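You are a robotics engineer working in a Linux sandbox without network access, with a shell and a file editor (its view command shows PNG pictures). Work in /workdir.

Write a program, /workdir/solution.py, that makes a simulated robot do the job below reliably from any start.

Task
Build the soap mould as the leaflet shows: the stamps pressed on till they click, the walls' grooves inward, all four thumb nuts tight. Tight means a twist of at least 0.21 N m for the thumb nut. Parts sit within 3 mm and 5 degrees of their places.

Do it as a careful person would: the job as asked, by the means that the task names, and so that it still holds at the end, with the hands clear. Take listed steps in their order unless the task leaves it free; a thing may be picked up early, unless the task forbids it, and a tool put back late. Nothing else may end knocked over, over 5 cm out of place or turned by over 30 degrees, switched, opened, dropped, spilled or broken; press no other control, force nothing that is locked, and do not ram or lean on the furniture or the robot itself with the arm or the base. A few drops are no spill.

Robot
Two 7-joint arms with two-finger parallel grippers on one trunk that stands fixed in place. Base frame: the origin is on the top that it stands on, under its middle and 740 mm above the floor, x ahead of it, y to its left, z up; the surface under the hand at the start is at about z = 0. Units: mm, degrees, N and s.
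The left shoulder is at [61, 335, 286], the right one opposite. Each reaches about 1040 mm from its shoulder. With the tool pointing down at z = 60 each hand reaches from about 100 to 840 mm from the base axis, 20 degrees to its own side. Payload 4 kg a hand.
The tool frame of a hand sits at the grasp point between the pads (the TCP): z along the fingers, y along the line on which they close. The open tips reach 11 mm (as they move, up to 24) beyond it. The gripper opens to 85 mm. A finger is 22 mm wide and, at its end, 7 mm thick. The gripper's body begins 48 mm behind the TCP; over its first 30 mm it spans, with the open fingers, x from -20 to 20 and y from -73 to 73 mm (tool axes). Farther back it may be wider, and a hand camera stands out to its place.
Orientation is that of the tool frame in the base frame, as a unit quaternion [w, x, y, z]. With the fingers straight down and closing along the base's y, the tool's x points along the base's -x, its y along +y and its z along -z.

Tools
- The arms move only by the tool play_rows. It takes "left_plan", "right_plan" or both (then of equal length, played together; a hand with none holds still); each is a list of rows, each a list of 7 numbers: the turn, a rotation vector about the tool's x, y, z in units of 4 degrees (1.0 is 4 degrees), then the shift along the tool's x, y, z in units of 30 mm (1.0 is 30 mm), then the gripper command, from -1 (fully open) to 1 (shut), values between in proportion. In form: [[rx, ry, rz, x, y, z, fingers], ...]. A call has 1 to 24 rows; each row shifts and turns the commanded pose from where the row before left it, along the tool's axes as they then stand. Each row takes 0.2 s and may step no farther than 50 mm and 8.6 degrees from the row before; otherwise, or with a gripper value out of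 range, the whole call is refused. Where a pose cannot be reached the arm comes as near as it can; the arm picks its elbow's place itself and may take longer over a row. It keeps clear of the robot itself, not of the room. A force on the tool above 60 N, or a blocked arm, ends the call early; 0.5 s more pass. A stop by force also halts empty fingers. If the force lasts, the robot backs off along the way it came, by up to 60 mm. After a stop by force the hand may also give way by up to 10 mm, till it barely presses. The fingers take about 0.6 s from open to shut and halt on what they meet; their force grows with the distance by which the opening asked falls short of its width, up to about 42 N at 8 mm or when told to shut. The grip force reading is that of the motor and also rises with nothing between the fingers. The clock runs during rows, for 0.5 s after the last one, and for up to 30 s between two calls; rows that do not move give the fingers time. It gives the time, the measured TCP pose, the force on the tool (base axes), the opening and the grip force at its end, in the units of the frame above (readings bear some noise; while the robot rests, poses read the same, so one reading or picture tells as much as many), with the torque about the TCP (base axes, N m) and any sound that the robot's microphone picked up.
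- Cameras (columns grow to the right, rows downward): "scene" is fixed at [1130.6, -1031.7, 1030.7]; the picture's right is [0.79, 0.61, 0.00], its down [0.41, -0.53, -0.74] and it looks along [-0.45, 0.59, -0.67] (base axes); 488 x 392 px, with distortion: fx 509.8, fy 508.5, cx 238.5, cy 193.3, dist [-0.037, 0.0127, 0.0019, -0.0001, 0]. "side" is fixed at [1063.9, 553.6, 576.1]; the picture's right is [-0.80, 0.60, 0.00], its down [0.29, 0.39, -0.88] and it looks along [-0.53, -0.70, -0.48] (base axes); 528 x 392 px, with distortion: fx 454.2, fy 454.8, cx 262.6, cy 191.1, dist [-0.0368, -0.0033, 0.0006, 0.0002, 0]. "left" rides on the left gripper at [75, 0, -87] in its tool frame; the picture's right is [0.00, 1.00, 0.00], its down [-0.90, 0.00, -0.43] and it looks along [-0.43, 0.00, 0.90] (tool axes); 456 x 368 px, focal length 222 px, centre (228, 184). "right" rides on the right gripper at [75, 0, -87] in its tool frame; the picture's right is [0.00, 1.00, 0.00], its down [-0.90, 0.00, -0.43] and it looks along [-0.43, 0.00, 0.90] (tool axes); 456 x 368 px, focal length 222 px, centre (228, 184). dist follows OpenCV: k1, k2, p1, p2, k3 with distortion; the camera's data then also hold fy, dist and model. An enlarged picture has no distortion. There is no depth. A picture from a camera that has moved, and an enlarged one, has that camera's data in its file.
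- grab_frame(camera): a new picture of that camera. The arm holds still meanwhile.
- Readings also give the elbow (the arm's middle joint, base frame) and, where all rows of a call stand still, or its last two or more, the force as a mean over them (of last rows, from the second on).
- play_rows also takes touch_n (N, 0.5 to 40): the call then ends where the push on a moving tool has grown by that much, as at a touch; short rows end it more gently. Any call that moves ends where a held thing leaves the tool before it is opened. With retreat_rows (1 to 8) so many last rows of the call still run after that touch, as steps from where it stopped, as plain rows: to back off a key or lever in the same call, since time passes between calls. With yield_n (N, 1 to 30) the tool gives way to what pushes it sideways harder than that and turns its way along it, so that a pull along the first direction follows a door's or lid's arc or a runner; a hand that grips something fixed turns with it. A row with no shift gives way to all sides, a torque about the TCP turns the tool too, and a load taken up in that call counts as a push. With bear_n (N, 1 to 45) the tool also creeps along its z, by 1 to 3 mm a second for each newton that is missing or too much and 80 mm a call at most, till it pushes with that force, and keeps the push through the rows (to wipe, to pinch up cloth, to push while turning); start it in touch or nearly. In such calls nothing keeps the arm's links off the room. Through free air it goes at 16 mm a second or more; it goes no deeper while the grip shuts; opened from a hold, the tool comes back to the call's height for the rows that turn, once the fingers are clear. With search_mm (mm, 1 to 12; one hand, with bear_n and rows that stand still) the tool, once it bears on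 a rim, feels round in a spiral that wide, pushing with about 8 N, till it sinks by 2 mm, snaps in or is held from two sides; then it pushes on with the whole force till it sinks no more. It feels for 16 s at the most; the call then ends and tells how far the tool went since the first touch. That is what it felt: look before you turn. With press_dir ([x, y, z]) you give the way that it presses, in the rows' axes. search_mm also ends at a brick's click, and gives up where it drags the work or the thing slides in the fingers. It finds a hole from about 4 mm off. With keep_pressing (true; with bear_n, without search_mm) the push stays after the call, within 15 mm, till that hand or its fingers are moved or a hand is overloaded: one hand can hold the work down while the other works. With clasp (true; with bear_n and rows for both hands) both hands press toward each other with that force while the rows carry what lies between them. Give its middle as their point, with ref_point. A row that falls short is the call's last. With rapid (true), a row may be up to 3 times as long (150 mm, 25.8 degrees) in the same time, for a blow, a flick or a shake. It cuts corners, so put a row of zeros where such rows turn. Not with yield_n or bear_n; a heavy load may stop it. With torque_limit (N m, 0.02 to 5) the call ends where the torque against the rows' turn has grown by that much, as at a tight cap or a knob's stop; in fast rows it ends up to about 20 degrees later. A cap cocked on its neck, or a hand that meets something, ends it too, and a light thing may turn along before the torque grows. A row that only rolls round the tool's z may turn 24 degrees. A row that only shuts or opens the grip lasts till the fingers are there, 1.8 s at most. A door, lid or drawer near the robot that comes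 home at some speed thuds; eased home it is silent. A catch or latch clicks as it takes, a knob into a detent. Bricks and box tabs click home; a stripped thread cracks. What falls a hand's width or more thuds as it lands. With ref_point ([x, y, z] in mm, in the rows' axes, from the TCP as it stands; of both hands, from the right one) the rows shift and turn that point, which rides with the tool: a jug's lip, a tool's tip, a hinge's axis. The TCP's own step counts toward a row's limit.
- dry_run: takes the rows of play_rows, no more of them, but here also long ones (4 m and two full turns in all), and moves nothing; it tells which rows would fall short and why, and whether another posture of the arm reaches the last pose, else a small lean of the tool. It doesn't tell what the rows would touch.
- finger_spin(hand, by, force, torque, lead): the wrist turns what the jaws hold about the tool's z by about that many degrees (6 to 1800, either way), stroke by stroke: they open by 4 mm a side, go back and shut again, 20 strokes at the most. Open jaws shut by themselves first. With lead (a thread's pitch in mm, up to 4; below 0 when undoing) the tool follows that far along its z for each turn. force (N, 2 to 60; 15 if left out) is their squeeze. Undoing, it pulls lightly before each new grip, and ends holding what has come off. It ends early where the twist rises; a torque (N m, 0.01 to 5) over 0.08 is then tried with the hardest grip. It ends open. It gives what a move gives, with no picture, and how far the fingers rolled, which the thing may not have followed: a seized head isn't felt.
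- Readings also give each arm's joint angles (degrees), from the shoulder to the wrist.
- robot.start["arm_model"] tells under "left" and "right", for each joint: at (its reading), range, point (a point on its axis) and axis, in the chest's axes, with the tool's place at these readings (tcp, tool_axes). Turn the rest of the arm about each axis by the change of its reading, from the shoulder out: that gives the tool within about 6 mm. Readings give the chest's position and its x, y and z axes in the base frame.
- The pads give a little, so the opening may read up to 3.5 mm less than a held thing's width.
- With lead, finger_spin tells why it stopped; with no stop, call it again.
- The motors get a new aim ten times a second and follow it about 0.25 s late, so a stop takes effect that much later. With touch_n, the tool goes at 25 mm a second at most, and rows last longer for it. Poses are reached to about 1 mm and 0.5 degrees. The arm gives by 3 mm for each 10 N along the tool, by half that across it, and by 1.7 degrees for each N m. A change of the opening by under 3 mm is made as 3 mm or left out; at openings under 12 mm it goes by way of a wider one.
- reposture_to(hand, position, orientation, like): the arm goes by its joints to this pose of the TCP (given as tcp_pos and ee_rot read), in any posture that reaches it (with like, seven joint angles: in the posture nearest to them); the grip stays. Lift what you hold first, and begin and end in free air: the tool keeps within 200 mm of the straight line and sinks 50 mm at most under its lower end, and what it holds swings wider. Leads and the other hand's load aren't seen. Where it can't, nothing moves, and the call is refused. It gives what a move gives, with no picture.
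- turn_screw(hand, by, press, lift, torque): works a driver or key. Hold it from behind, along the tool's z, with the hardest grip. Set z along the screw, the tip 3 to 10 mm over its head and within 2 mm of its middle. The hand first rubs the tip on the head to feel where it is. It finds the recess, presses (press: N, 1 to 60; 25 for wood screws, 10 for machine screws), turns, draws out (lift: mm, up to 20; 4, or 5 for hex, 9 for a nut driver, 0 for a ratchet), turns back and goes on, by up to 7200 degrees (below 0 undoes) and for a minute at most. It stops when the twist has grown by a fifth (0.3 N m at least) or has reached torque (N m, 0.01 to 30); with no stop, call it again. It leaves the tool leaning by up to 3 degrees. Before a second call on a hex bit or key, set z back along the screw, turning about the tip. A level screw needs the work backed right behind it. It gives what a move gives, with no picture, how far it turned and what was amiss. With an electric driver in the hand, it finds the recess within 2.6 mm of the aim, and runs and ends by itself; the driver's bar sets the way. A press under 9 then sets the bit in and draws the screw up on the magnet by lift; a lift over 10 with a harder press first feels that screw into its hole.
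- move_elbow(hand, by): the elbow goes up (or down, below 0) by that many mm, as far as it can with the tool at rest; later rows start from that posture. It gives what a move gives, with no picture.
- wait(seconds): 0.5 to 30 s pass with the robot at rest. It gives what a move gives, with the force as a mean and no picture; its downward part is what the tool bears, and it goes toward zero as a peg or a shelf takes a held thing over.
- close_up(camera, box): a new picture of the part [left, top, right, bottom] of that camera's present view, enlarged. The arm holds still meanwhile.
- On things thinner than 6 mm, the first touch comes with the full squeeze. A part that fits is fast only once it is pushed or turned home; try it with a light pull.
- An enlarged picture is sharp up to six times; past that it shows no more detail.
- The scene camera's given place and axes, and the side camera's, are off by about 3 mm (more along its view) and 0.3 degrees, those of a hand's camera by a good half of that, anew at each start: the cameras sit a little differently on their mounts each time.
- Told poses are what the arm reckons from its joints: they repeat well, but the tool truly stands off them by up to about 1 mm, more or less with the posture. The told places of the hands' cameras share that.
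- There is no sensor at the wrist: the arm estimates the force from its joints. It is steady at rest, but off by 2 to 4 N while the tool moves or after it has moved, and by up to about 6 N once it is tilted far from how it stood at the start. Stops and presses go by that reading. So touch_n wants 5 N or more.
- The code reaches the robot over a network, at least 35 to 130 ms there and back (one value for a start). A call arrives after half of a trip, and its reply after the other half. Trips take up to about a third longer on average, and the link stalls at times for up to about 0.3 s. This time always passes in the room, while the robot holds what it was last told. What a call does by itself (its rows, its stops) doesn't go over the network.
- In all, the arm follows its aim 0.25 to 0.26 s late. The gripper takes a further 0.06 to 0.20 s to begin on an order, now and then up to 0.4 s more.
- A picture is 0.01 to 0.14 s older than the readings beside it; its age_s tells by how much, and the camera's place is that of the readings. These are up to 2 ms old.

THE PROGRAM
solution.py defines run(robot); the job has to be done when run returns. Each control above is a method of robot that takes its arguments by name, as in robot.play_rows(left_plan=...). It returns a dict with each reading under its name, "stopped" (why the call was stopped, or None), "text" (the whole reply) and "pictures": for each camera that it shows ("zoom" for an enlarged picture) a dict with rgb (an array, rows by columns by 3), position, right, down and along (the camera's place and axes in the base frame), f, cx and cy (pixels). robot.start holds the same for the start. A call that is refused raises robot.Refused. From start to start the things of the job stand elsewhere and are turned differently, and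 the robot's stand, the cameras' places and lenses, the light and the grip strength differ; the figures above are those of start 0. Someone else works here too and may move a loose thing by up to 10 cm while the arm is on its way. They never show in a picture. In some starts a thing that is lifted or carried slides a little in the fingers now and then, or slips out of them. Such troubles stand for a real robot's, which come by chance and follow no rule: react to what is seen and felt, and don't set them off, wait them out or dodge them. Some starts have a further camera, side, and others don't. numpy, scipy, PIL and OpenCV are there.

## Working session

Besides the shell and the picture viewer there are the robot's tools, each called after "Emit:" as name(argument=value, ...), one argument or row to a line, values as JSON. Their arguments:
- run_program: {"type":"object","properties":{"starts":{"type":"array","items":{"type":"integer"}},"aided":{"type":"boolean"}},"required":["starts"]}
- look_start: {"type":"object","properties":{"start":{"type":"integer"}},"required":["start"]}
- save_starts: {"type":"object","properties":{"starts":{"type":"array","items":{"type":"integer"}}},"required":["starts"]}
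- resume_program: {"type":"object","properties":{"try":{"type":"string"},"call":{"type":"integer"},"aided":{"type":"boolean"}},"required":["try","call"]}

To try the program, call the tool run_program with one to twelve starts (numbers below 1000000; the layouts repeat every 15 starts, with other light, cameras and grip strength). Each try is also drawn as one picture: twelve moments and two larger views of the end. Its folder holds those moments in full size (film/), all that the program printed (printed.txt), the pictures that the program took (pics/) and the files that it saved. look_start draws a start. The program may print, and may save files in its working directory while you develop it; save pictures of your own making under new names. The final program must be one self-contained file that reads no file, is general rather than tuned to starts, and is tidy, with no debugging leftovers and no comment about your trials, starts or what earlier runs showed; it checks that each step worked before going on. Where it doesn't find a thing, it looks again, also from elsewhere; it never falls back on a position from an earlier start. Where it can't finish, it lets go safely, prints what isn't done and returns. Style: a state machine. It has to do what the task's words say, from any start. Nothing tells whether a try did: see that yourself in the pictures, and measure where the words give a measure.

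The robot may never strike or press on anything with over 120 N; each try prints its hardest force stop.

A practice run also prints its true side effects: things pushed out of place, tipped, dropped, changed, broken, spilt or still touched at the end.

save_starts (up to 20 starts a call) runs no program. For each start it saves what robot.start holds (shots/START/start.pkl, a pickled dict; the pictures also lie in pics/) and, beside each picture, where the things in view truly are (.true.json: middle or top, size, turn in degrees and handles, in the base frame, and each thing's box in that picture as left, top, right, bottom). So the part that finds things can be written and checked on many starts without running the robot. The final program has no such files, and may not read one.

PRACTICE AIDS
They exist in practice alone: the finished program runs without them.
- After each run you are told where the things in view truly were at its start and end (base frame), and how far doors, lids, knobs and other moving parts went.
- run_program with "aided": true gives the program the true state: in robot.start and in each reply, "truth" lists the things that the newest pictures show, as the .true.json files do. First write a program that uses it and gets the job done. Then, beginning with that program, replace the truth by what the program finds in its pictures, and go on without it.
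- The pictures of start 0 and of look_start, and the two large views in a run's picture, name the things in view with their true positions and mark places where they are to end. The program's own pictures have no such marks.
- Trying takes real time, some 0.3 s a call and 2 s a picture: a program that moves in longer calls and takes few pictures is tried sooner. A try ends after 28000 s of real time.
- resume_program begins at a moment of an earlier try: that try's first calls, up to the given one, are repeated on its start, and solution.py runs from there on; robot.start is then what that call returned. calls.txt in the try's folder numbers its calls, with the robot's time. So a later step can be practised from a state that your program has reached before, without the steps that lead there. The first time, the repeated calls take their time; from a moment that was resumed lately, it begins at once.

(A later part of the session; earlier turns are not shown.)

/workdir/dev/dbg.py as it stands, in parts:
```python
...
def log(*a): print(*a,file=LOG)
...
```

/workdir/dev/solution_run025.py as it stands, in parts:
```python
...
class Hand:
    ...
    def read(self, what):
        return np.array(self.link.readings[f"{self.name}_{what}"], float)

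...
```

View /workdir/runs/026_start86/film.png

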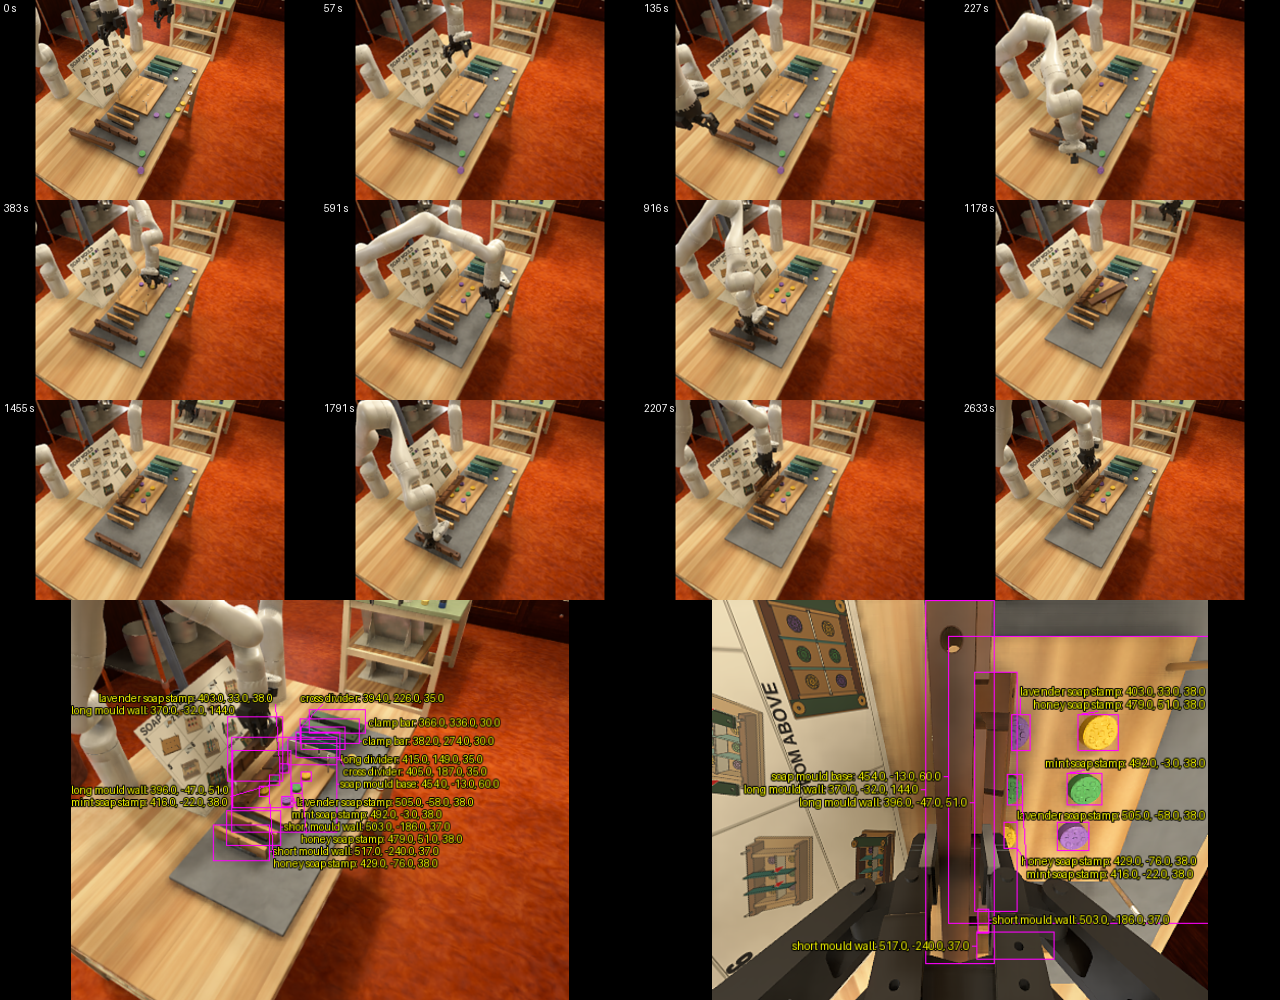

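```bash
cd /workdir; awk '/\[4[0-9][0-9] t/{f=1} f{print} /does not go in/{if(f) exit}' runs/026_start86/log.txt | cut -c1-200 | head -130
```

```text
[400 t837 r2296 c321] pick honey stamp left
    pick ('left', 'grasp [ 0.   0.  18.9] from 0 w30 c3', 'open', np.float64(46.0), 'lean', 0)
    aim_at d[83] support 0.84/137 [230.4  -2.9   5.6] tilt 0 yaw -175.8
[406 t849 r2319 c321] carry honey stamp left
      held d84 0.89 0.1  
[407 t849 r2320 c322] insert honey stamp left
      held d85 0.91 0.0  
    look_at_mould d[86] support 0.83/0 [-1.   0.1 -0.2] tilt 0 yaw -0.2
      held d87 0.94 0.0  
      held d88 0.93 0.0  
    enter True 0.0 [-2.83 -3.17] [-0.04 -0.6  -3.   -0.03  0.61 -0.01] [ 0.2 -1.   0.2]
      held d89 0.94 0.0  
    lower True [-0.1  -0.33 -0.66  0.05  0.28 -0.01] [ 0.1 -0.6  0.5]
[419 t866 r2375 c324] press honey stamp left
      424 play_rows heard: snap 
[426 t886 r2451 c324] inspect long wall left
    inspect d[90, 91, 92, 93] long wall 0.88 [  18.6 -296.4   36.9] tilt 0 yaw -179.8
[436 t907 r2497 c325] pick long wall right
    pick ('right', 'grasp [ 4.   0.  27.3] from 0 w21 c0', 'open', np.float64(37.0), 'lean', 0)
    aim_at d[94] support 0.90/221 [  18.9 -296.6   36.8] tilt 0 yaw -179.8
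[442 t919 r2526 c326] carry long wall right
      held d95 0.79 10.2 [-0.3 11.3 -0.3] SLIP
    SIDE d96 0.86 [-1.8  0.7 16.9 -0.1 -0.7  0. ]
      held d97 0.74 2.5 [ 2.1 -1.4 -0.4] 
[449 t937 r2581 c328] insert long wall right
      450 play_rows heard: thud|stopped in row 17 (right hand): the held thing left the tool; the commanded pose is now the measured one 
  SETBACK the long wall left the fingers
[450 t943 r2594 c328] recover long wall right
[456 t955 r2618 c328] survey long wall right
    find_kit_again d[98, 99] support 0.68/0 [ 1.  -0.5  0.1] tilt 0 yaw 0.2
    search_seats d[100, 101] support 0.20/0 [90.1  0.3 50.6] tilt 0 yaw 89.9
    search_seats d[102, 103] support 0.17/0 [-83.6  -2.5  57.2] tilt 2 yaw -90.3
    found 8 of 9 short w [   3. -232.   37.] 0; short w [   3. -176.   37.] 0; cross d [  1. 250.  37.] 0; cross d [  1. 210.  36.] 0; long wa [ -61. -382.   38.] 0; clamp b [  1. 300.  32.] 179; long
    found 4 of 4 thumb n [126. 213.  25.] 3; thumb n [207. 333.  25.] 3; thumb n [247. 149.   6.] 175; thumb n [231. 206.  15.] 89
[487 t1004 r2746 c364] inspect long wall left
    inspect d[105, 106, 107, 108] long wall 0.88 [ -62.6 -382.    36.5] tilt 0 yaw 6.1
[496 t1049 r2822 c365] pick long wall right
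    pick ('right', 'grasp [-4.  -0.  27.3] from 0 w21 c0', 'open', np.float64(37.0), 'lean', 0)
    aim_at d[109] support 0.83/222 [ -62.4 -382.7   36.4] tilt 0 yaw 6.1
[502 t1062 r2850 c365] carry long wall right
      held d110 0.74 15.2 [-0.6 16.7  0.2] SLIP
    SIDE d111 0.88 [-1.5  0.1 18.8 -0.2 -0.3  0.1]
      held d112 0.79 2.2 [ 1.5 -1.3  0.1] 
[509 t1080 r2900 c368] insert long wall right
      510 play_rows stopped in row 16 (right hand): the held thing left the tool; the commanded pose is now the measured one 
  SETBACK the long wall left the fingers
[510 t1086 r2912 c368] recover long wall right
[516 t1098 r2936 c368] survey long wall right
    find_kit_again d[113, 114] support 0.65/0 [ 0.  -0.1  0.1] tilt 0 yaw 0.1
    search_seats d[115, 116] support 0.12/0 [82.9 -1.6 49.5] tilt 0 yaw 89.5
    search_seats d[117, 118] support 0.23/0 [-87.9  -3.7  58.2] tilt 1 yaw -90.0
    found 8 of 9 short w [   3. -177.   37.] 0; short w [   3. -232.   37.] 0; cross d [  1. 209.  36.] 1; cross d [  1. 250.  36.] 1; clamp b [  1. 300.  31.] 0; long di [  2. 170.  36.] 1; clamp b [
    found 4 of 4 thumb n [206. 333.  25.] 2; thumb n [126. 213.  24.] 4; thumb n [247. 149.   6.] 175; thumb n [231. 206.  15.] 87
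[548 t1147 r3061 c402] inspect long wall left
    inspect d[120, 121, 122, 123] long wall 0.85 [41.3 -9.3 53.3] tilt 90 yaw 64.3
[556 t1189 r3132 c403] pick long wall left
    pick ('left', 'grasp [-24. -13.   0.] from 90 w45 c6', 'open', np.float64(61.0), 'lean', 0)
    aim_at d[124] support 0.83/132 [41.4 -9.4 53.5] tilt 90 yaw 64.3
[562 t1204 r3167 c404] carry long wall left
      held d125 0.65 0.1  
[563 t1204 r3169 c405] hand_over long wall left
    meet grasp [24.   0.  27.3] from 0 w21 c0 ('[   0. -130.  200.] tilt 67 yaw 170.6', array([22.86, 67.14]))
      held d126 0.64 0.2  
    aim_at d[127] support 0.78/201 [   1.1 -128.6  201. ] tilt 68 yaw 170.9
    aim_at d[128] support 0.80/174 [   0.3 -128.   200.8] tilt 68 yaw 171.0
[579 t1242 r3271 c406] carry long wall right
      held d129 0.71 2.1 [ 0.3 -1.  -0.8] 
[580 t1242 r3273 c407] insert long wall right
      held d130 0.68 1.7 [ 1.  -1.7 -0.4] 
    look_at_mould d[131] support 0.82/0 [-0.3 -0.4 -0. ] tilt 0 yaw -0.1
    fitted [0. 0. 0.] []
      held d132 0.73 1.9 [ 0.8 -1.5 -0.6] 
      held d133 0.74 1.8 [ 0.8 -0.5 -1.2] 
    enter False 0.0 [-1.08 -3.34] [ 0.82  0.2  -2.21  0.22  0.55 -0.29] [-0.2 -4.1  2.9]
[592 t1262 r3342 c409] carry long wall right
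      held d134 0.73 1.7 [ 0.9 -0.6 -1.1] 
[593 t1262 r3344 c409] insert long wall right
      held d135 0.54 0.8  
    look_at_mould d[136] support 0.82/0 [ 0.1  0.3 -0.1] tilt 0 yaw -0.0
    fitted [0. 0. 0.] []
      held d137 0.77 1.7 [ 0.8 -0.7 -1. ] 
      held d138 0.73 1.5 [ 1.1 -0.7 -1. ] 
    enter True 0.9 [-6.21 -6.16] [ 0.97  0.01 -6.19  0.07 -0.   -0.1 ] [ 0.4 -1.9 -3.3]
    lower False [ 1.05 -0.41 23.72  0.02  0.25 -0.1 ] [-0.6 -1.3 -4. ]
[608 t1290 r3443 c412] carry long wall right
      held d139 0.74 1.1 [ 0.3 -0.8 -0.3] 
    SIDE d140 0.89 [-0.8  0.7 -0.1 -0.1  0.2  0. ]
      held d141 0.76 0.4  
[615 t1309 r3495 c414] insert long wall right
      held d142 0.60 0.1  
    look_at_mould d[143] support 0.83/0 [-0.1  0.4  0. ] tilt 0 yaw -0.1
    fitted [0. 0. 0.] []
      held d144 0.76 0.7  
      held d145 0.74 0.7  
    enter True 1.4 [-5.33 -5.42] [ 0.69  0.35 -5.37  0.14  0.03  0.17] [ 1.9 -2.4 -2.9]
    lower False [ 0.39 -0.42 24.09  0.21 -0.06  0.  ] [ 1.9 -1.8 -5.9]
[630 t1340 r3603 c416] carry long wall right
      held d146 0.72 1.2 [ 0.1 -0.8 -0.3] 
    SIDE d147 0.87 [-1.3  1.   0.5 -0.1 -0.1  0.1]
      held d148 0.76 0.8  
[637 t1359 r3658 c418] insert long wall right
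      held d149 0.67 0.8  
    look_at_mould d[150] support 0.82/0 [-0.3  0.5 -0.1] tilt 0 yaw -0.2
    fitted [0. 0. 0.] []
      held d151 0.74 1.2 [ 0.2 -0.7 -0.4] 
      held d152 0.74 1.2 [ 0.2 -0.9 -0.2] 
    enter True 1.9 [-6.44 -6.15] [-0.14 -0.39 -6.3   0.39 -0.04 -0.1 ] [ 2.  -1.5 -4.1]
    lower False [-0.21 -0.41 23.65 -0.41  0.06 -0.03] [-0.3  0.2 -3.4]
  SETBACK the long wall does not go in
```

```bash
cd /workdir && cat > dev/slides.py <<'EOF'
import re,glob,sys
for f in sorted(glob.glob('/workdir/runs/02*_start*/log.txt')):
    L=open(f).read().split('\n'); ev=[]; cur=None
    for l in L:
        m=re.match(r'\[(\d+) t(\d+).*?\] (\w+) (.*) (left|right)',l)
        if m:
            st=m.group(3)
            if st=='pick': cur=dict(name=m.group(4),t=int(m.group(2)),ev=[],call=m.group(1))
            elif cur and st in('confirm','press','tighten','inspect'):
                if any(e[0]=='S' for e in cur['ev']): print(f[14:25],cur['call'],cur['name'],' '.join(cur['ev']),'OK')
                cur=None
            elif cur and st in('hand_over','insert'): cur['ev'].append(st[0]+str(int(m.group(2))-cur['t']))
        if not cur: continue
        m=re.search(r'SIDE d\d+ [\d.]+ \[(.*)\]',l)
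        if m:
            v=[float(x) for x in m.group(1).split()]
            if abs(v[2])>4 or abs(v[4])>4 or abs(v[0])>4: cur['ev'].append(f"S({v[0]:.0f},{v[2]:.0f},p{v[4]:.0f})")
        if 'SETBACK' in l:
            if 'wall' in cur['name'] or 'bar' in cur['name'] or 'divider' in cur['name']: print(f[14:25],cur['call'],cur['name'],' '.join(cur['ev']),l.strip()[-16:])
            cur=None
EOF
python3 dev/slides.py
```

```text
021_start23 124 long wall  n in the fingers
022_start31 512 cross divider i18 r does not go in
022_start31 617 cross divider i13 r does not go in
022_start31 719 cross divider i12 r does not go in
022_start31 862 cross divider i16 r does not go in
022_start31 971 cross divider i17 r does not go in
022_start31 1086 cross divider i17 r does not go in
022_start32 399 short wall i11 left the fingers
022_start33 327 long wall i15 l does not go in
022_start38 496 cross divider i14 r does not go in
022_start38 660 cross divider i16 r does not go in
022_start38 769 cross divider i12 r does not go in
022_start38 937 clamp bar   for the fingers
022_start38 1015 clamp bar   for the fingers
022_start39 342 long wall i11 left the fingers
022_start40 461 long divider i9 r does not go in
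022_start40 597 cross divider i19 r does not go in
022_start40 738 cross divider i12 r does not go in
022_start40 843 cross divider i25 r does not go in
022_start41 404 long divider i13 r does not go in
022_start41 509 long divider  left the fingers
022_start41 559 long divider i9 r does not go in
022_start41 662 long divider i14 r does not go in
022_start41 834 cross divider i12 r does not go in
022_start42 735 long divider i16 r does not go in
022_start44 404 short wall i14 l does not go in
022_start44 638 cross divider i16 r does not go in
023_start49 539 cross divider i15 left the fingers
023_start51 560 cross divider  left the fingers
023_start51 610 cross divider  left the fingers
023_start53 558 clamp bar  has no clear way
023_start53 606 clamp bar  has no clear way
023_start53 653 clamp bar  has no clear way
023_start53 700 clamp bar  has no clear way
023_start53 748 clamp bar  has no clear way
023_start53 796 clamp bar  has no clear way
023_start53 843 clamp bar   for the fingers
023_start53 888 clamp bar  has no clear way
023_start53 934 clamp bar  has no clear way
023_start54 481 short wall   for the fingers
023_start54 527 short wall  d the short wall
024_start61 397 short wall i11 left the fingers
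024_start61 543 cross divider i19 left the fingers
024_start66 386 short wall i10 S(-0,6,p-1) i34 OK
024_start68 271 long wall i12 i31 S(1,5,p-0) i53 OK
024_start68 328 long wall h13 i42 left the fingers
024_start68 465 short wall i20 S(-1,12,p-1) i60 OK
024_start69 384 long wall  left the fingers
026_start86 436 long wall S(-2,17,p-1) i30 left the fingers
026_start86 496 long wall S(-2,19,p-0) i31 left the fingers
026_start86 556 long wall h15 i53 i73 i120 i170 l does not go in
026_start86 700 long wall i13 i33 i80 i129 l does not go in
026_start86 830 long wall i12 i39 S(-2,7,p-0) i86 i137 l does not go in
026_start86 960 long wall i13 left the fingers
026_start86 1015 long wall i13 i39 i87 i137 l does not go in
026_start86 1145 long wall i15 i42 i89 i139 l does not go in
026_start87 395 short wall  left the fingers
026_start91 410 long wall h12 left the fingers
026_start91 558 short wall S(-1,16,p-0) i26 OK
026_start92 462 short wall  left the fingers
026_start92 584 long divider  left the fingers
026_start92 634 long divider i14 S(1,8,p-1) i44 OK
026_start92 717 cross divider  left the fingers
026_start93 347 long wall i12 left the fingers
026_start93 509 long divider  left the fingers
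026_start95 444 long divider i14 S(-2,7,p-0) i38 OK
```

```bash
cd /workdir && cat src/55_finding.py | sed -n 1,345p
```

```text
# ---------------------------------------------------------------- finding things in pictures

SEARCH_LOW, SEARCH_HIGH = np.array([-330.0, -640.0]), np.array([300.0, 600.0])


def within_search(point, mat):
    """Whether a point lies on or round the mat, and not on the leaflet with its drawings of the parts."""
    spot = apply(inverse(mat), point)
    return ((SEARCH_LOW < spot[:2]) & (spot[:2] < SEARCH_HIGH)).all() and gap(spot, [(LEAFLET_ZONE, LEAFLET_FOOT)]) > 0


def picture_lines(picture, shortest):
    """Both ends, in pixels, of each clear straight edge in a picture; the longest come first."""
    detector = cv2.createLineSegmentDetector(quant=1.0)
    images = (cv2.cvtColor(picture.rgb, cv2.COLOR_RGB2GRAY), np.clip(128 + 150 * picture.chroma[..., 0], 0, 255))
    found = [detector.detect(image.astype(np.uint8))[0] for image in images]
    lines = np.concatenate([np.zeros((0, 2, 2))] + [f.reshape(-1, 2, 2) for f in found if f is not None])
    lengths = np.linalg.norm(lines[:, 1] - lines[:, 0], axis=1)
    kept = []
    for line in lines[np.argsort(-lengths)[:(lengths > shortest).sum()]]:
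        normal = quarter_turned(unit(line[1] - line[0]))
        clear = np.median(picture.edge_strength(np.linspace(*line, 9), normal)[0]) > 0.5 * CLEAR_EDGE
        if clear and not any(lies_along(line, other, 1.5) for other in kept):
            kept.append(line)
    return np.array(kept).reshape(-1, 2, 2)


def lies_along(line, other, tolerance):
    """Whether a line lies on another one, in a picture or in space."""
    length, along = np.linalg.norm(other[1] - other[0]), unit(other[1] - other[0])
    shares = (line - other[0]) @ along
    apart = np.linalg.norm(line - other[0] - shares[:, None] * along, axis=1)
    return 0 < shares.mean() < length and apart.max() < tolerance


def at_height(picture, rays, heights):
    """Where rays of a picture come down to the heights."""
    return picture.eye + rays * ((heights - picture.eye[2]) / np.minimum(rays[..., 2], -0.05))[..., None]


def box_marks(half, places, pictures):
    """For many poses of a box, how well (0 to 1) the pictures show its long edges and its short ones."""
    signs = np.array([np.insert(pair, axis, 0) for axis in range(3) for pair in itertools.product((-1, 1), repeat=2)])
    reach = (signs == 0) * half
    ends = [apply_each(places, signs * half + s * reach) for s in (-1, 1)]
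    marks, counts = np.zeros((2, len(places), 12))
    for picture in pictures:
        eye = np.einsum("nji,nj->ni", places[:, :3, :3], picture.eye - places[:, :3, 3])
        facing = (eye[:, None] * signs > half + 20).any(-1)
        for edges, count in ((slice(0, 4), 14), (slice(4, 12), 3)):
            mark, seen = picture.line_marks(ends[0][:, edges], ends[1][:, edges], count)
            marks[:, edges] += mark * facing[:, edges]
            counts[:, edges] += seen * facing[:, edges]
    return marks[:, :4].sum(1) / (counts[:, :4].sum(1) + 8), marks[:, 4:].sum(1) / (counts[:, 4:].sum(1) + 4)


def find_base(pictures):
    """The kit frame, either way round, from the edges of the base. None if it isn't seen."""
    half = np.array([*PLATE[1][:2], 0.0])
    places = []
    for picture in pictures:
        for a, b in at_height(picture, picture.rays(picture_lines(picture, 35)), PLATE[1][2]):
            if not 60 < np.linalg.norm(b - a) < 290:
                continue
            for axis, side in itertools.product((0, 1), (-1, 1)):
                frame = pose((a + b) / 2, turn(Z * (heading(b - a) - 90 * axis)))
                room = max(half[axis] - np.linalg.norm(b - a) / 2, 0) + 6
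                places += [frame @ pose(np.roll([slide, side * half[1 - axis]], axis).tolist() + [0])
                           for slide in np.arange(-room, room, 2.5)]
    if not places:
        return None
    places = np.array(places)
    outlines = apply_each(places, np.array([(-1, -1, 0), (1, -1, 0), (1, 1, 0), (-1, 1, 0)]) * half)
    marks, counts = np.sum([p.line_marks(outlines, np.roll(outlines, 1, 1), 12) for p in pictures], 0)
    tried, best = [], (0.45, None)
    for place in places[np.argsort(-np.sqrt(marks / (counts + 3)).sum(1))[:400]]:
        if len(tried) < 12 and all(np.linalg.norm(place[:3, 3] - other) > 6 for other in tried):
            tried.append(place[:3, 3])
            kit = fit_edges(BASE, shifted(place, -Z * PLATE[1][2]), pictures, reach=6, doubt=(8, 8, 1, 0.1, 0.1, 4))
            support, count = edge_support(BASE, kit, pictures, slack=2.5)
            best = max(best, (support * count / (count + 40), kit), key=lambda entry: entry[0])
    return best[1]


def measure_grey(lens, mat, pictures):
    """Takes the camera's colour cast from the grey mat."""
    spots = grid(*(np.arange(low + 6, high - 6, 8.0) for low, high in zip(MAT_LOW[:2], MAT_HIGH)), MAT_TOP)
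    pixels = [picture.project(apply(mat, spots))[0] for picture in pictures]
    chroma = np.concatenate([lookup(p.chroma, where[p.holds(where)]) for p, where in zip(pictures, pixels)])
    for width in (0.25, 0.15, 0.08):
        near = np.linalg.norm(chroma - lens.grey, axis=1) < width
        if near.sum() > 50:
            lens.grey = np.median(chroma[near], 0)


def lift_line(picture, line, others):
    """The two likeliest places in space of a line in a picture, as the other pictures tell, with scores."""
    rays = picture.rays(line)
    rough = at_height(picture, rays, np.full(2, 35.0))
    slopes = np.array([0, 0.02, -0.02, 0.04, -0.04, 0.06, -0.06, 0.09, -0.09, 0.13, -0.13, 0.18, -0.18, 0.25, -0.25])
    heights, slopes = (grid.ravel() for grid in np.meshgrid(np.arange(-2, 125, 2.0), slopes))
    rises = slopes * np.linalg.norm(rough[1] - rough[0]) / 2
    starts, ends = at_height(picture, rays[0], heights - rises), at_height(picture, rays[1], heights + rises)
    marks, counts = sum((np.array(other.line_marks(starts, ends, 6)) for other in others
                         if other.holds(other.project(rough)[0], -20).any()), np.zeros((2, len(rises))))
    score = marks / (counts + 5) - 0.25 * np.abs(slopes)
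    first = score.argmax()
    second = (score * (np.abs(heights - heights[first]) > 8)).argmax()
    return [(score[index], np.array([starts[index], ends[index]])) for index in (first, second)]


def slab_lines(kinds, pictures, mat, known):
    """For each kind, edges in space that have its colour beside them and that no known shape explains."""
    lines = {kind: [] for kind in kinds}
    for picture in pictures:
        others = [p for p in pictures if 40 < np.linalg.norm(p.eye - picture.eye) < 420]
        for line in picture_lines(picture, 30):
            normal = quarter_turned(unit(line[1] - line[0]))
            beside = np.array([np.linspace(*line, 9) + side * normal for side in (-2.5, 2.5)])
            fitting = [kind for kind in kinds if picture.tint(kind.colour, beside).mean(1).max() > 0.4]
            if fitting and within_search(at_height(picture, picture.rays(line.mean(0)), 35.0), mat):
                options = lift_line(picture, line, others)
                if options[0][1][:, 2].max() > 4 and not any(
                        shape.distance(apply(inverse(place), options[0][1])).max() < 3 for shape, place in known):
                    for kind, (score, ends) in itertools.product(fitting, options):
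                        lines[kind].append((score * min(np.linalg.norm(ends[1] - ends[0]), 160) ** 0.5, ends))
    for kind in kinds:
        ranked, lines[kind] = sorted(lines[kind], key=lambda entry: -entry[0]), []
        for _, ends in ranked:
            if len(lines[kind]) < 50 and not any(lies_along(ends, other, 2.5) for other in lines[kind]):
                lines[kind].append(ends)
    return lines


def colour_share(kind, place, pictures, others=()):
    """How much of the surface of a placed part has the colour of its kind in the pictures."""
    skin = kind.shape.skin(6.0 if kind.is_round else 9.0) * (0.97, 0.8, 0.9)
    marks = [np.zeros(1)]
    for picture in pictures:
        seen = apply(place, skin[~picture.misses(apply(place, skin), others)])
        marks.append(picture.tint(kind.colour, picture.project(seen)[0]))
    return np.concatenate(marks).mean()


def likelihood(half, places):
    """How likely (0 to 1) each pose of a slab is: most stand or lie flat on the mat or the table."""
    foot = places[:, 2, 3] - np.abs(places[:, 2, :3]) @ half
    return np.interp(foot, (-9, -5, 17, 28), (0, 1, 1, 0.7)) * (1 - 0.3 * np.abs(places[:, 2, 1] * places[:, 2, 2]))


def slab_guess(kind, a, b, pictures):
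    """The likeliest pose of a slab that has the line from a to b as one of its long edges, with a score."""
    half = kind.shape.high
    room = half[0] - np.linalg.norm(b - a) / 2 + 8
    if room < 0:
        return 0.0, None
    along = unit(b - a)
    across = unit(np.cross(Z, along))
    frame = pose((a + b) / 2, np.column_stack([along, across, np.cross(along, across)]))
    places = np.array([frame @ spun(X * roll) @ pose((0, side * half[1], -half[2]))
                       for roll in range(0, 360, 10) for side in (-1, 1)])
    middles = places[:, :3, 3]
    spines = middles[:, None] + 0.4 * np.linspace(a - b, b - a, 5)
    tints = sum(p.tint(kind.colour, p.project(spines)[0]).mean(1) for p in pictures)
    seen = sum(p.holds(p.project(middles)[0]) for p in pictures)
    score = (box_marks(np.array([half[0] - room + 8, *half[1:]]), places, pictures)[0]
             * np.minimum(2 * tints / (seen + 0.1), 1) * likelihood(half, places))
    if score.max() < 0.12:
        return 0.0, None
    places = np.array([place @ pose(X * slide) for place in places[np.argsort(-score)[:3]]
                       for slide in np.arange(-room, room + 1, 1.5)])
    long_edges, short_edges = box_marks(half, places, pictures)
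    score = (long_edges + 0.7 * short_edges) * likelihood(half, places)
    return score.max(), places[score.argmax()]


def fit_slab(kind, guess, pictures, others, ways=1):
    """Fits a slab to the pictures, in so many of the ways round that it could lie. Gives its edge support and pose."""
    def ranked(place, slack):
        fits = [(edge_support(kind.shape, way, pictures, others, slack)[0], way) for way in place @ HALF_TURNS]
        return sorted(fits, key=lambda fit: -fit[0])

    def refined(place):
        for reach, slack in ((3, 0.75), (1.5, 0.4)):
            place = fit_edges(kind.shape, place, pictures, others, reach, (5, 3, 3, 6, 2, 2), rounds=5)
            support, place = ranked(place, slack)[0]
        return support, place

    return max((refined(place) for _, place in ranked(guess, 1.5)[:ways]), key=lambda fit: fit[0])


def right_way_up(kind, place, pictures, others):
    """The pose, turned over if the pictures show the part's cue on its other side, or if either side may be up."""
    def evidence(option):
        return sum((edge_marks(kind.cue, option, picture, others, 0.5)[0] - chance).sum() for picture in pictures)

    if kind.cue is None:
        return max((place @ twin for twin in kind.twins), key=lambda option: option[2, 2])
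    chance = 0.52 if kind.is_round else 0.32
    return max(place, place @ pose(Z * (kind.shape.low + kind.shape.high)) @ HALF_TURNS[1], key=evidence)


def views_of(point, pictures, margin=-40):
    return [picture for picture in pictures if picture.holds(picture.project(point)[0], margin)]


def find_slabs(wanted, pictures, mat, known):
    """Poses for the slabs wanted (a count for each kind), as a list of kind and pose."""
    guesses = []
    for kind, lines in slab_lines([kind for kind in SLABS if wanted[kind]], pictures, mat, known).items():
        guesses += [(*slab_guess(kind, a, b, views_of((a + b) / 2, pictures)), kind) for a, b in lines]
    guesses = sorted((guess for guess in guesses if guess[0] > 0.3), key=lambda guess: -guess[0])
    fits, tried = [], []
    for _, guess, kind in guesses:
        alike = [place for other, place in tried if other is kind]
        if len(alike) >= 6 + 6 * wanted[kind] or any(distance_between(guess, place) < 4 for place in alike):
            continue
        views = views_of(guess[:3, 3], pictures)
        _, place = fit_slab(kind, guess, views, [(RACKS, mat)])
        tried.append((kind, guess))
        support, count = edge_support(kind.shape, place, views, known, 0.8)
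        support *= count / (count + 60) * math.sqrt(likelihood(kind.shape.high, place[None])[0])
        fits.append((support + 0.5 * min(colour_share(kind, place, views, known), 0.8), kind, place))
    found = []
    for score, kind, place in sorted(fits, key=lambda fit: -fit[0]):
        placed = [*known, *((other.shape, where) for other, where in found)]
        if (score > 0.8 and sum(other is kind for other, _ in found) < wanted[kind]
                and shape_gap(kind.shape, place, placed) > -2.5
                and all(distance_between(place, where) > 8 for _, where in placed)):
            found.append((kind, place))
    return found


def round_spots(colour, pictures, mat, known):
    """Where the pictures agree on a stamp-sized patch just above a known shape: strength and place, best first.

    Brass glares white from some sides, so standing out from the ground counts as much as having the colour.
    """
    cells = np.stack(np.meshgrid(*(np.arange(a, b, 3.0) for a, b in zip(SEARCH_LOW, SEARCH_HIGH)), indexing="ij"), -1)
    heights = np.arange(4.0, 112.0, 4.0)
    votes, views = np.zeros((2, len(heights), *cells.shape[:2]), np.float32)
    for picture in pictures:
        pixels = np.stack(np.meshgrid(*map(np.arange, picture.size)), -1)
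        radius = 15 * picture.focal / picture.eye[2]
        marks = (picture.tint(colour, pixels) + picture.contrast(2.2 * radius)).astype(np.float32) / 2
        for shape, place in known:
            if shape in (STAMP, NUT):
                middle, depth = picture.project(place[:3, 3])
                marks[np.linalg.norm(pixels - middle, axis=2) < 15 * picture.focal / max(depth, 100)] = 0
        patch = cv2.GaussianBlur(marks, (0, 0), 0.5 * radius) - cv2.GaussianBlur(marks, (0, 0), 1.5 * radius)
        layers = np.dstack([patch, np.ones_like(patch)])
        view = np.array([[picture.focal, 0, picture.centre[0]], [0, picture.focal, picture.centre[1]], [0, 0, 1]])
        view = view @ (inverse(picture.camera) @ mat)[:3]
        for level, height in enumerate(heights):
            plane = np.array([[0, 3, SEARCH_LOW[0]], [3, 0, SEARCH_LOW[1]], [0, 0, height], [0, 0, 1]])
            vote, seen = cv2.split(cv2.warpPerspective(layers, view @ plane, cells.shape[1::-1],
                                                       flags=cv2.INTER_LINEAR | cv2.WARP_INVERSE_MAP))
            votes[level] += vote
            views[level] += seen
    score = votes / (views + 1.5) * (views > 1.5)
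    level, row, column = np.nonzero(score > 0.035)
    spots = apply(mat, np.column_stack([cells[row, column], heights[level]]))
    gaps = np.min([shape.distance(apply(inverse(place), spots)) for shape, place in known], 0)
    strengths = score[level, row, column] * (gaps > 3) * (gaps < 19)
    while strengths.any():
        spot = spots[strengths.argmax()]
        if within_search(spot, mat):
            yield strengths.max(), spot
        strengths *= np.linalg.norm((spots - spot) * (1, 1, 0.5), axis=1) > 22


def spread_directions(count):
    """Directions evenly spread over the sphere."""
    z = 1 - 2 * np.arange(count) / (count - 1)
    angles = np.arange(count) * np.pi * (3 - math.sqrt(5))
    return np.column_stack([np.sqrt(1 - z ** 2) * np.cos(angles), np.sqrt(1 - z ** 2) * np.sin(angles), z])


def round_guesses(kind, middle, reach, pictures, others):
    """The likeliest few poses of a round part near a point, by its edges and the colour within them."""
    shifts = grid(*[np.arange(-reach, reach + 1, 1.5)] * 2, np.arange(-3 - reach, reach + 4, 2.0))
    pictures = [picture for picture in pictures if not picture.misses(middle[None], others)[0]]
    moves = [(picture.project(middle + shifts)[0] - picture.project(middle)[0])[:, None] for picture in pictures]
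    guesses = []
    for axis in spread_directions(140):
        place = pose(middle, turn(swing(Z, axis)))
        marks, count = np.zeros(len(shifts)), 10
        for picture, move in zip(pictures, moves):
            points, tangents = (half[::2] for half in kind.shape.edges(apply(inverse(place), picture.eye)))
            pixels, ahead, within = picture.project(apply(place, [points, points + 0.1 * tangents, 0.9 * points]))[0]
            marks += picture.marks(pixels + move, ahead - pixels).sum(1)
            marks += 0.5 * picture.tint(kind.colour, within + move).sum(1)
            count += len(pixels)
        guesses.append((marks.max() / count, shifted(place, shifts[marks.argmax()])))
    kept = []
    for _, place in sorted(guesses, key=lambda guess: -guess[0]):
        if len(kept) < 3 and all(abs(place[:3, 2] @ other[:3, 2]) < 0.9 for other in kept):
            kept.append(place)
    return kept


def round_score(kind, place, pictures, others):
    """The edge support of a round part, less if it rests on nothing or is a stamp that lacks its colour."""
    if gap(place[:3, 3], others) < 2.5:
        return 0.0
    afloat = np.clip(abs(shape_gap(kind.shape, place, others)) - 1.5, 0, 6)
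    pale = kind in STAMPS and colour_share(kind, place, pictures, others) < 0.25
    return edge_support(kind.shape, place, pictures, others)[0] - 0.04 * afloat - 0.5 * pale


def fit_round(kinds, middle, pictures, others, guesses=()):
    """The best fit of a stamp or nut near a point: its score, kind and pose."""
    coarse, fits = [picture.coarse(middle, 1.0) for picture in pictures], []
    for reach in (3, 7.5):
        for kind in kinds:
            for guess in [*guesses, *round_guesses(kind, middle, reach, coarse, others)]:
                guess = fit_edges(kind.shape, guess, coarse, others, 2.5, (4, 4, 4, 15, 15, 0.1), rounds=4)
                for flip in HALF_TURNS[:2]:
                    place = fit_edges(kind.shape, guess @ flip, pictures, others, 1.5, (3, 3, 3, 8, 8, 0.1), rounds=4)
                    fits.append((round_score(kind, place, pictures, others), kind, place))
        score, kind, place = max(fits, key=lambda fit: fit[0])
        if score > 0.68:
            break
    axis = place[:3, 2]
    return score, kind, pose(place[:3, 3], turn(Z * heading(axis)) @ turn(Y * angle_between(Z, axis)))


def look_alikes(kind):
    """The round kinds that have this one's colour."""
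    return [other for other in (*STAMPS, NUTS) if other.colour == kind.colour]


def find_rounds(wanted, pictures, mat, known, empty):
    """Poses for the stamps and nuts wanted (a count for each kind), as a list of kind and pose.

    Fits count less near the points that a close look has found empty.
    """
    found = []
    for first in reversed(STAMPS):
        kinds = [kind for kind in look_alikes(first) if wanted[kind]]
        count, fits = sum(wanted[kind] for kind in kinds), []
        others = [*known, *((kind.shape, place) for kind, place in found)]
        for strength, middle in itertools.islice(round_spots(first.colour, pictures, mat, others), count and count + 8):
            score, kind, place = fit_round(kinds, middle, views_of(middle, pictures, 5), others)
```

```bash
cd /workdir && sed -n 345,365p src/55_finding.py; cat dev/env.py; cat src/45_kinds.py; sed -n '/^BASE\b/,$p' src/40_shapes.py | head -70; ls runs/026_start86/*survey*; python3 mont.py v/m.jpg 3 0.6 runs/026_start86/d131_look_at_mould.jpg runs/026_start86/d120_insp.jpg runs/026_start86/d122_insp.jpg
```

```text
            score, kind, place = fit_round(kinds, middle, views_of(middle, pictures, 5), others)
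            if score > 0.22:
                doubts = sum(np.linalg.norm(place[:3, 3] - point) < 15 for point in empty)
                fits = distinct([*fits, (score + 2 * strength - 0.12 * doubts, kind, place)], count)
            if sum(fit[0] > 1 for fit in fits) == count:
                break
        found += [(kind, place) for score, kind, place in fits if score > 0.6]
    return found


def distinct(fits, count):
    """The best so many of the fits (score, kind and pose) that are not of the same thing."""
    kept = []
    for score, kind, place in sorted(fits, key=lambda fit: -fit[0]):
        if all(distance_between(place, where) > 12 and shape_gap(kind.shape, place, [(other.shape, where)]) > -3.5
               for _, other, where in kept):
            kept.append((score, kind, place))
    return kept[:count]


def even_weights(ways):
import glob,pickle,sys,json,time
sys.path.insert(0,'/workdir')
from mont import mont
for _f in sorted(glob.glob('/workdir/src/[0-9]*.py')): exec(compile(open(_f).read(),_f,'exec'))
np.set_printoptions(precision=2, suppress=True, linewidth=200)
def load(f): return pickle.load(open(f,'rb'))
def mklens(m):
    l=Lens(dict(right=X,down=Y,along=Z,position=0*X,f=222.5,cx=228,cy=184,rgb=np.zeros((368,456,3))),np.eye(4)); l.mount=m; return l
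def survey(run):
    d=load(f'/workdir/runs/{run}/survey.pkl')
    d['lens']={n:mklens(m) for n,m in d['mount'].items()}
    for p in d['pics']: p['pic']=Picture(p['data'],d['lens'][p['hand']],p['tool'],p['opening'])
    b=[t for t in d['truth'] if 'base' in t['name']][0]
    d['kit']=pose(np.array(b['centre'])*[1,1,0],turn(Z*(b['yaw']-90)))
    return d
def draw(pic,items,scale=1,others=()):
    im=cv2.resize(pic.rgb,None,fx=scale,fy=scale,interpolation=cv2.INTER_CUBIC)
    for k,(sh,T) in enumerate(items):
        pts,_=seen_edges(sh,T,pic,others); uv=(pic.project(apply(T,pts))[0]+.5)*scale-.5
        for u,v in np.round(uv).astype(int): im[max(v,0):v+1+(scale>1),max(u,0):u+1+(scale>1)]=[(255,0,255),(0,255,255),(0,0,255)][k%3]
    return im
def rawpic(f):
    d=load(f); C=camera_pose(d); M=pose([75,0,-87],turn([-20,-20,88.45])); return Picture(d,mklens(M),C@inverse(M),85)
RUNS=[f'008_start{s}' for s in (0,7,8,9,12,13)]
def calibrated(run):
    d=survey(run); Ks=[]
    for n in('right','left'):
        ps=[p for p in d['pics'] if p['hand']==n]
        Ks.append(calibrate(d['lens'][n],d['kit'],[p['pic'] for p in ps if p['tag']!='finger'],[p['pic'] for p in ps if p['tag']=='finger']))
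    d['K']=mean_pose(Ks); d['views']=[p['pic'] for p in d['pics'] if p['tag'] not in('finger','first')]; return d
DEBUG=[]
def match_truth(d,kind,T):
    key=kind.name.replace(' wall',' mould wall').replace(' stamp',' soap stamp')
    c=[(np.linalg.norm(np.array(t['centre'])-T[:3,3]),t) for t in d['truth'] if t['name']==key]
    return min(c,key=lambda e:e[0]) if c else (0,dict(tilt=-1,yaw=0))
KIND={k.name:k for st in STEPS for k in st}
def undump(f):
    lenses={}
    def conv(o):
        if isinstance(o,tuple) and o and isinstance(o[0],str):
            if o[0]=='pic':
                key=o[2].tobytes()
                if key not in lenses:
                    l=lenses[key]=mklens(o[2]); l.fix,l.grey=o[3],o[4]
                return Picture(o[1],lenses[key],o[5],o[6])
            if o[0]=='shape': return globals()[o[1][0]] if isinstance(o[1],list) else Shape(o[1])
            if o[0]=='kind': return KIND[o[1]]
        if isinstance(o,(list,tuple)): return [conv(x) for x in o]
        return o
    return {a:conv(b) for a,b in load(f).items()}

# ---------------------------------------------------------------- the kit, as the leaflet shows it

HALF_TURNS = (np.eye(4), spun(Y * 180), spun(Z * 180), spun(X * 180))
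ANY_TURN = tuple(spun(Z * yaw) for yaw in range(0, 360, 15))
YELLOW = ((0.08, 0.75), (0.5, 3.0), 0.07)


@dataclasses.dataclass(frozen=True, eq=False)
class Kind:
    """A sort of part.

    seats: where such parts belong, in the kit frame. entry: how far above its seat a part first meets
    the rest. halt: how far above its seat it stops before it is pressed or screwed home.
    twins: the turns that leave it the same. cue: the small marks that tell which way is up, where
    the outline doesn't. colour: as Picture.tint takes it.
    """

    name: str
    shape: Shape
    colour: tuple
    seats: list
    entry: float
    twins: tuple = HALF_TURNS[:1]
    halt: float = 0.0
    cue: Shape = None

    @property
    def is_round(self):
        return not len(self.shape.boxes)


def seat_at(x, y, z, yaw=0.0):
    return pose((x, y, z), turn(Z * yaw))


def stamp_kind(name, colour, pegs):
    seats = [seat_at(x, y, BASE_TOP + 6) for x, y in pegs]
    return Kind(f"{name} stamp", STAMP, colour, seats, 5.5, ANY_TURN, 1.5, STAMP_HOLE)


STAMPS = [stamp_kind("honey", YELLOW, [(-39, -56), (39, 56)]),
          stamp_kind("mint", ((-0.9, 0.4), (-0.4, 0.9), 0.08), [(-39, 0), (39, 0)]),
          stamp_kind("lavender", ((0.2, -0.8), (0.55, -0.35), 0.08), [(-39, 56), (39, -56)])]
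SLABS = [Kind("long wall", LONG_WALL, ((0.3, 0.22), (0.42, 0.36), 0.04),
              [seat_at(86.5, 0, BASE_TOP + 22.5, 90), seat_at(-86.5, 0, BASE_TOP + 22.5, -90)], ROD_TOP - BASE_TOP,
              cue=flares_of(LONG_WALL)),
         Kind("short wall", SHORT_WALL, ((0.2, 0.37), (0.36, 0.55), 0.04),
              [seat_at(0, 88, BASE_TOP + 22.5, 180), seat_at(0, -88, BASE_TOP + 22.5)], 45.0,
              cue=flares_of(SHORT_WALL)),
         Kind("long divider", LONG_DIVIDER, ((-0.06, -0.05), (0.12, 0.2), 0.04),
              [seat_at(0, 0, BASE_TOP + 21, 90)], 45.0, HALF_TURNS[::2]),
         Kind("cross divider", CROSS_DIVIDER, ((-0.65, -0.04), (-0.3, 0.07), 0.05),
              [seat_at(0, 28, BASE_TOP + 21), seat_at(0, -28, BASE_TOP + 21)], 45.0, HALF_TURNS[::2]),
         Kind("clamp bar", BAR, ((-0.27, 0.15), (-0.12, 0.32), 0.04),
              [seat_at(0, 108, WALL_TOP + 6), seat_at(0, -108, WALL_TOP + 6)], ROD_TOP - WALL_TOP, HALF_TURNS)]
NUTS = Kind("thumb nut", NUT, YELLOW, [seat_at(x, y, BAR_TOP + 9.5) for x, y in RODS], ROD_TOP - BAR_TOP, ANY_TURN, 6.0)
STEPS = [STAMPS, *([kind] for kind in SLABS), [NUTS]]
KINDS = [kind for step in STEPS for kind in step]
BASE = Shape([PLATE], [(x, y, 3, BASE_TOP, ROD_TOP - 1) for x, y in RODS],
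             [line for line in box_lines(*PLATE) if min(line[0][2], line[1][2]) > MAT_TOP],
             [(x, y, PEG_TOP, 2.75) for x, y in PEGS] + [(x, y, ROD_TOP, 2) for x, y in RODS], spacing=5)
MAT = Shape([(MAT_LOW, MAT_HIGH)], lines=[line for line in box_lines(MAT_LOW, MAT_HIGH) if line[0][2]], spacing=10)
RACKS = Shape([((2.3 - half_x, y + side * apart - 2.5, MAT_TOP), (2.3 + half_x, y + side * apart + 2.5, MAT_TOP + 12))
               for half_x, apart, ys in ((50, 10.5, (-232.3, -176.3)), (60, 6.5, (170, 210, 250)))
               for y in ys for side in (-1, 1)]
              + [((x - 3, y - 20, MAT_TOP), (x + 3, y + 20, MAT_TOP + 10)) for x in (-58, 62) for y in (300, 364)])
LONG_WALL = wall_shape(122, 10.5, 5, [(-88, 13.4), (-28, SLOT), (28, SLOT), (88, 13.4)], (-108, 108))
SHORT_WALL = wall_shape(79.5, 6, 4, [(0, SLOT)])
LONG_DIVIDER = divider_shape(85, (-28, 28), 1)
CROSS_DIVIDER = divider_shape(79.5, (0,), -1)
BAR = Shape([BAR_BOX], lines=box_lines(*BAR_BOX), rings=[(x, 0, z, 3.8) for x in (-89, 89) for z in (-6, 6)])
STAMP = Shape(drums=[(0, 0, 15, -6, 4.8)], spacing=2,
              rings=[(0, 0, -6, 6), (0, 0, -6, 15), (0, 0, 4.8, 15), (0, 0, 6, 14.1), (0, 0, 6, 3)])
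STAMP_HOLE = Shape([((-10, -10, -6), (10, 10, 5))], rings=[(0, 0, -6, 6), (0, 0, -4.5, 3.7)], spacing=1)
NUT = Shape(drums=[(0, 0, 14, -4.5, 4.5), (0, 0, 8, -9.5, -4)], spacing=1.5,
            rings=[(0, 0, 4.5, 14), (0, 0, -4.5, 14), (0, 0, 4.5, 3.3), (0, 0, -9.5, 8), (0, 0, -9.5, 4.65)])
runs/026_start86/p003_survey.pkl
runs/026_start86/p026_survey.pkl
runs/026_start86/p076_survey.pkl
runs/026_start86/p079_survey.pkl
runs/026_start86/p104_survey.pkl
runs/026_start86/p119_survey.pkl
runs/026_start86/p159_survey.pkl
runs/026_start86/p195_survey.pkl
runs/026_start86/p231_survey.pkl
runs/026_start86/p243_survey.pkl
runs/026_start86/p279_survey.pkl
```

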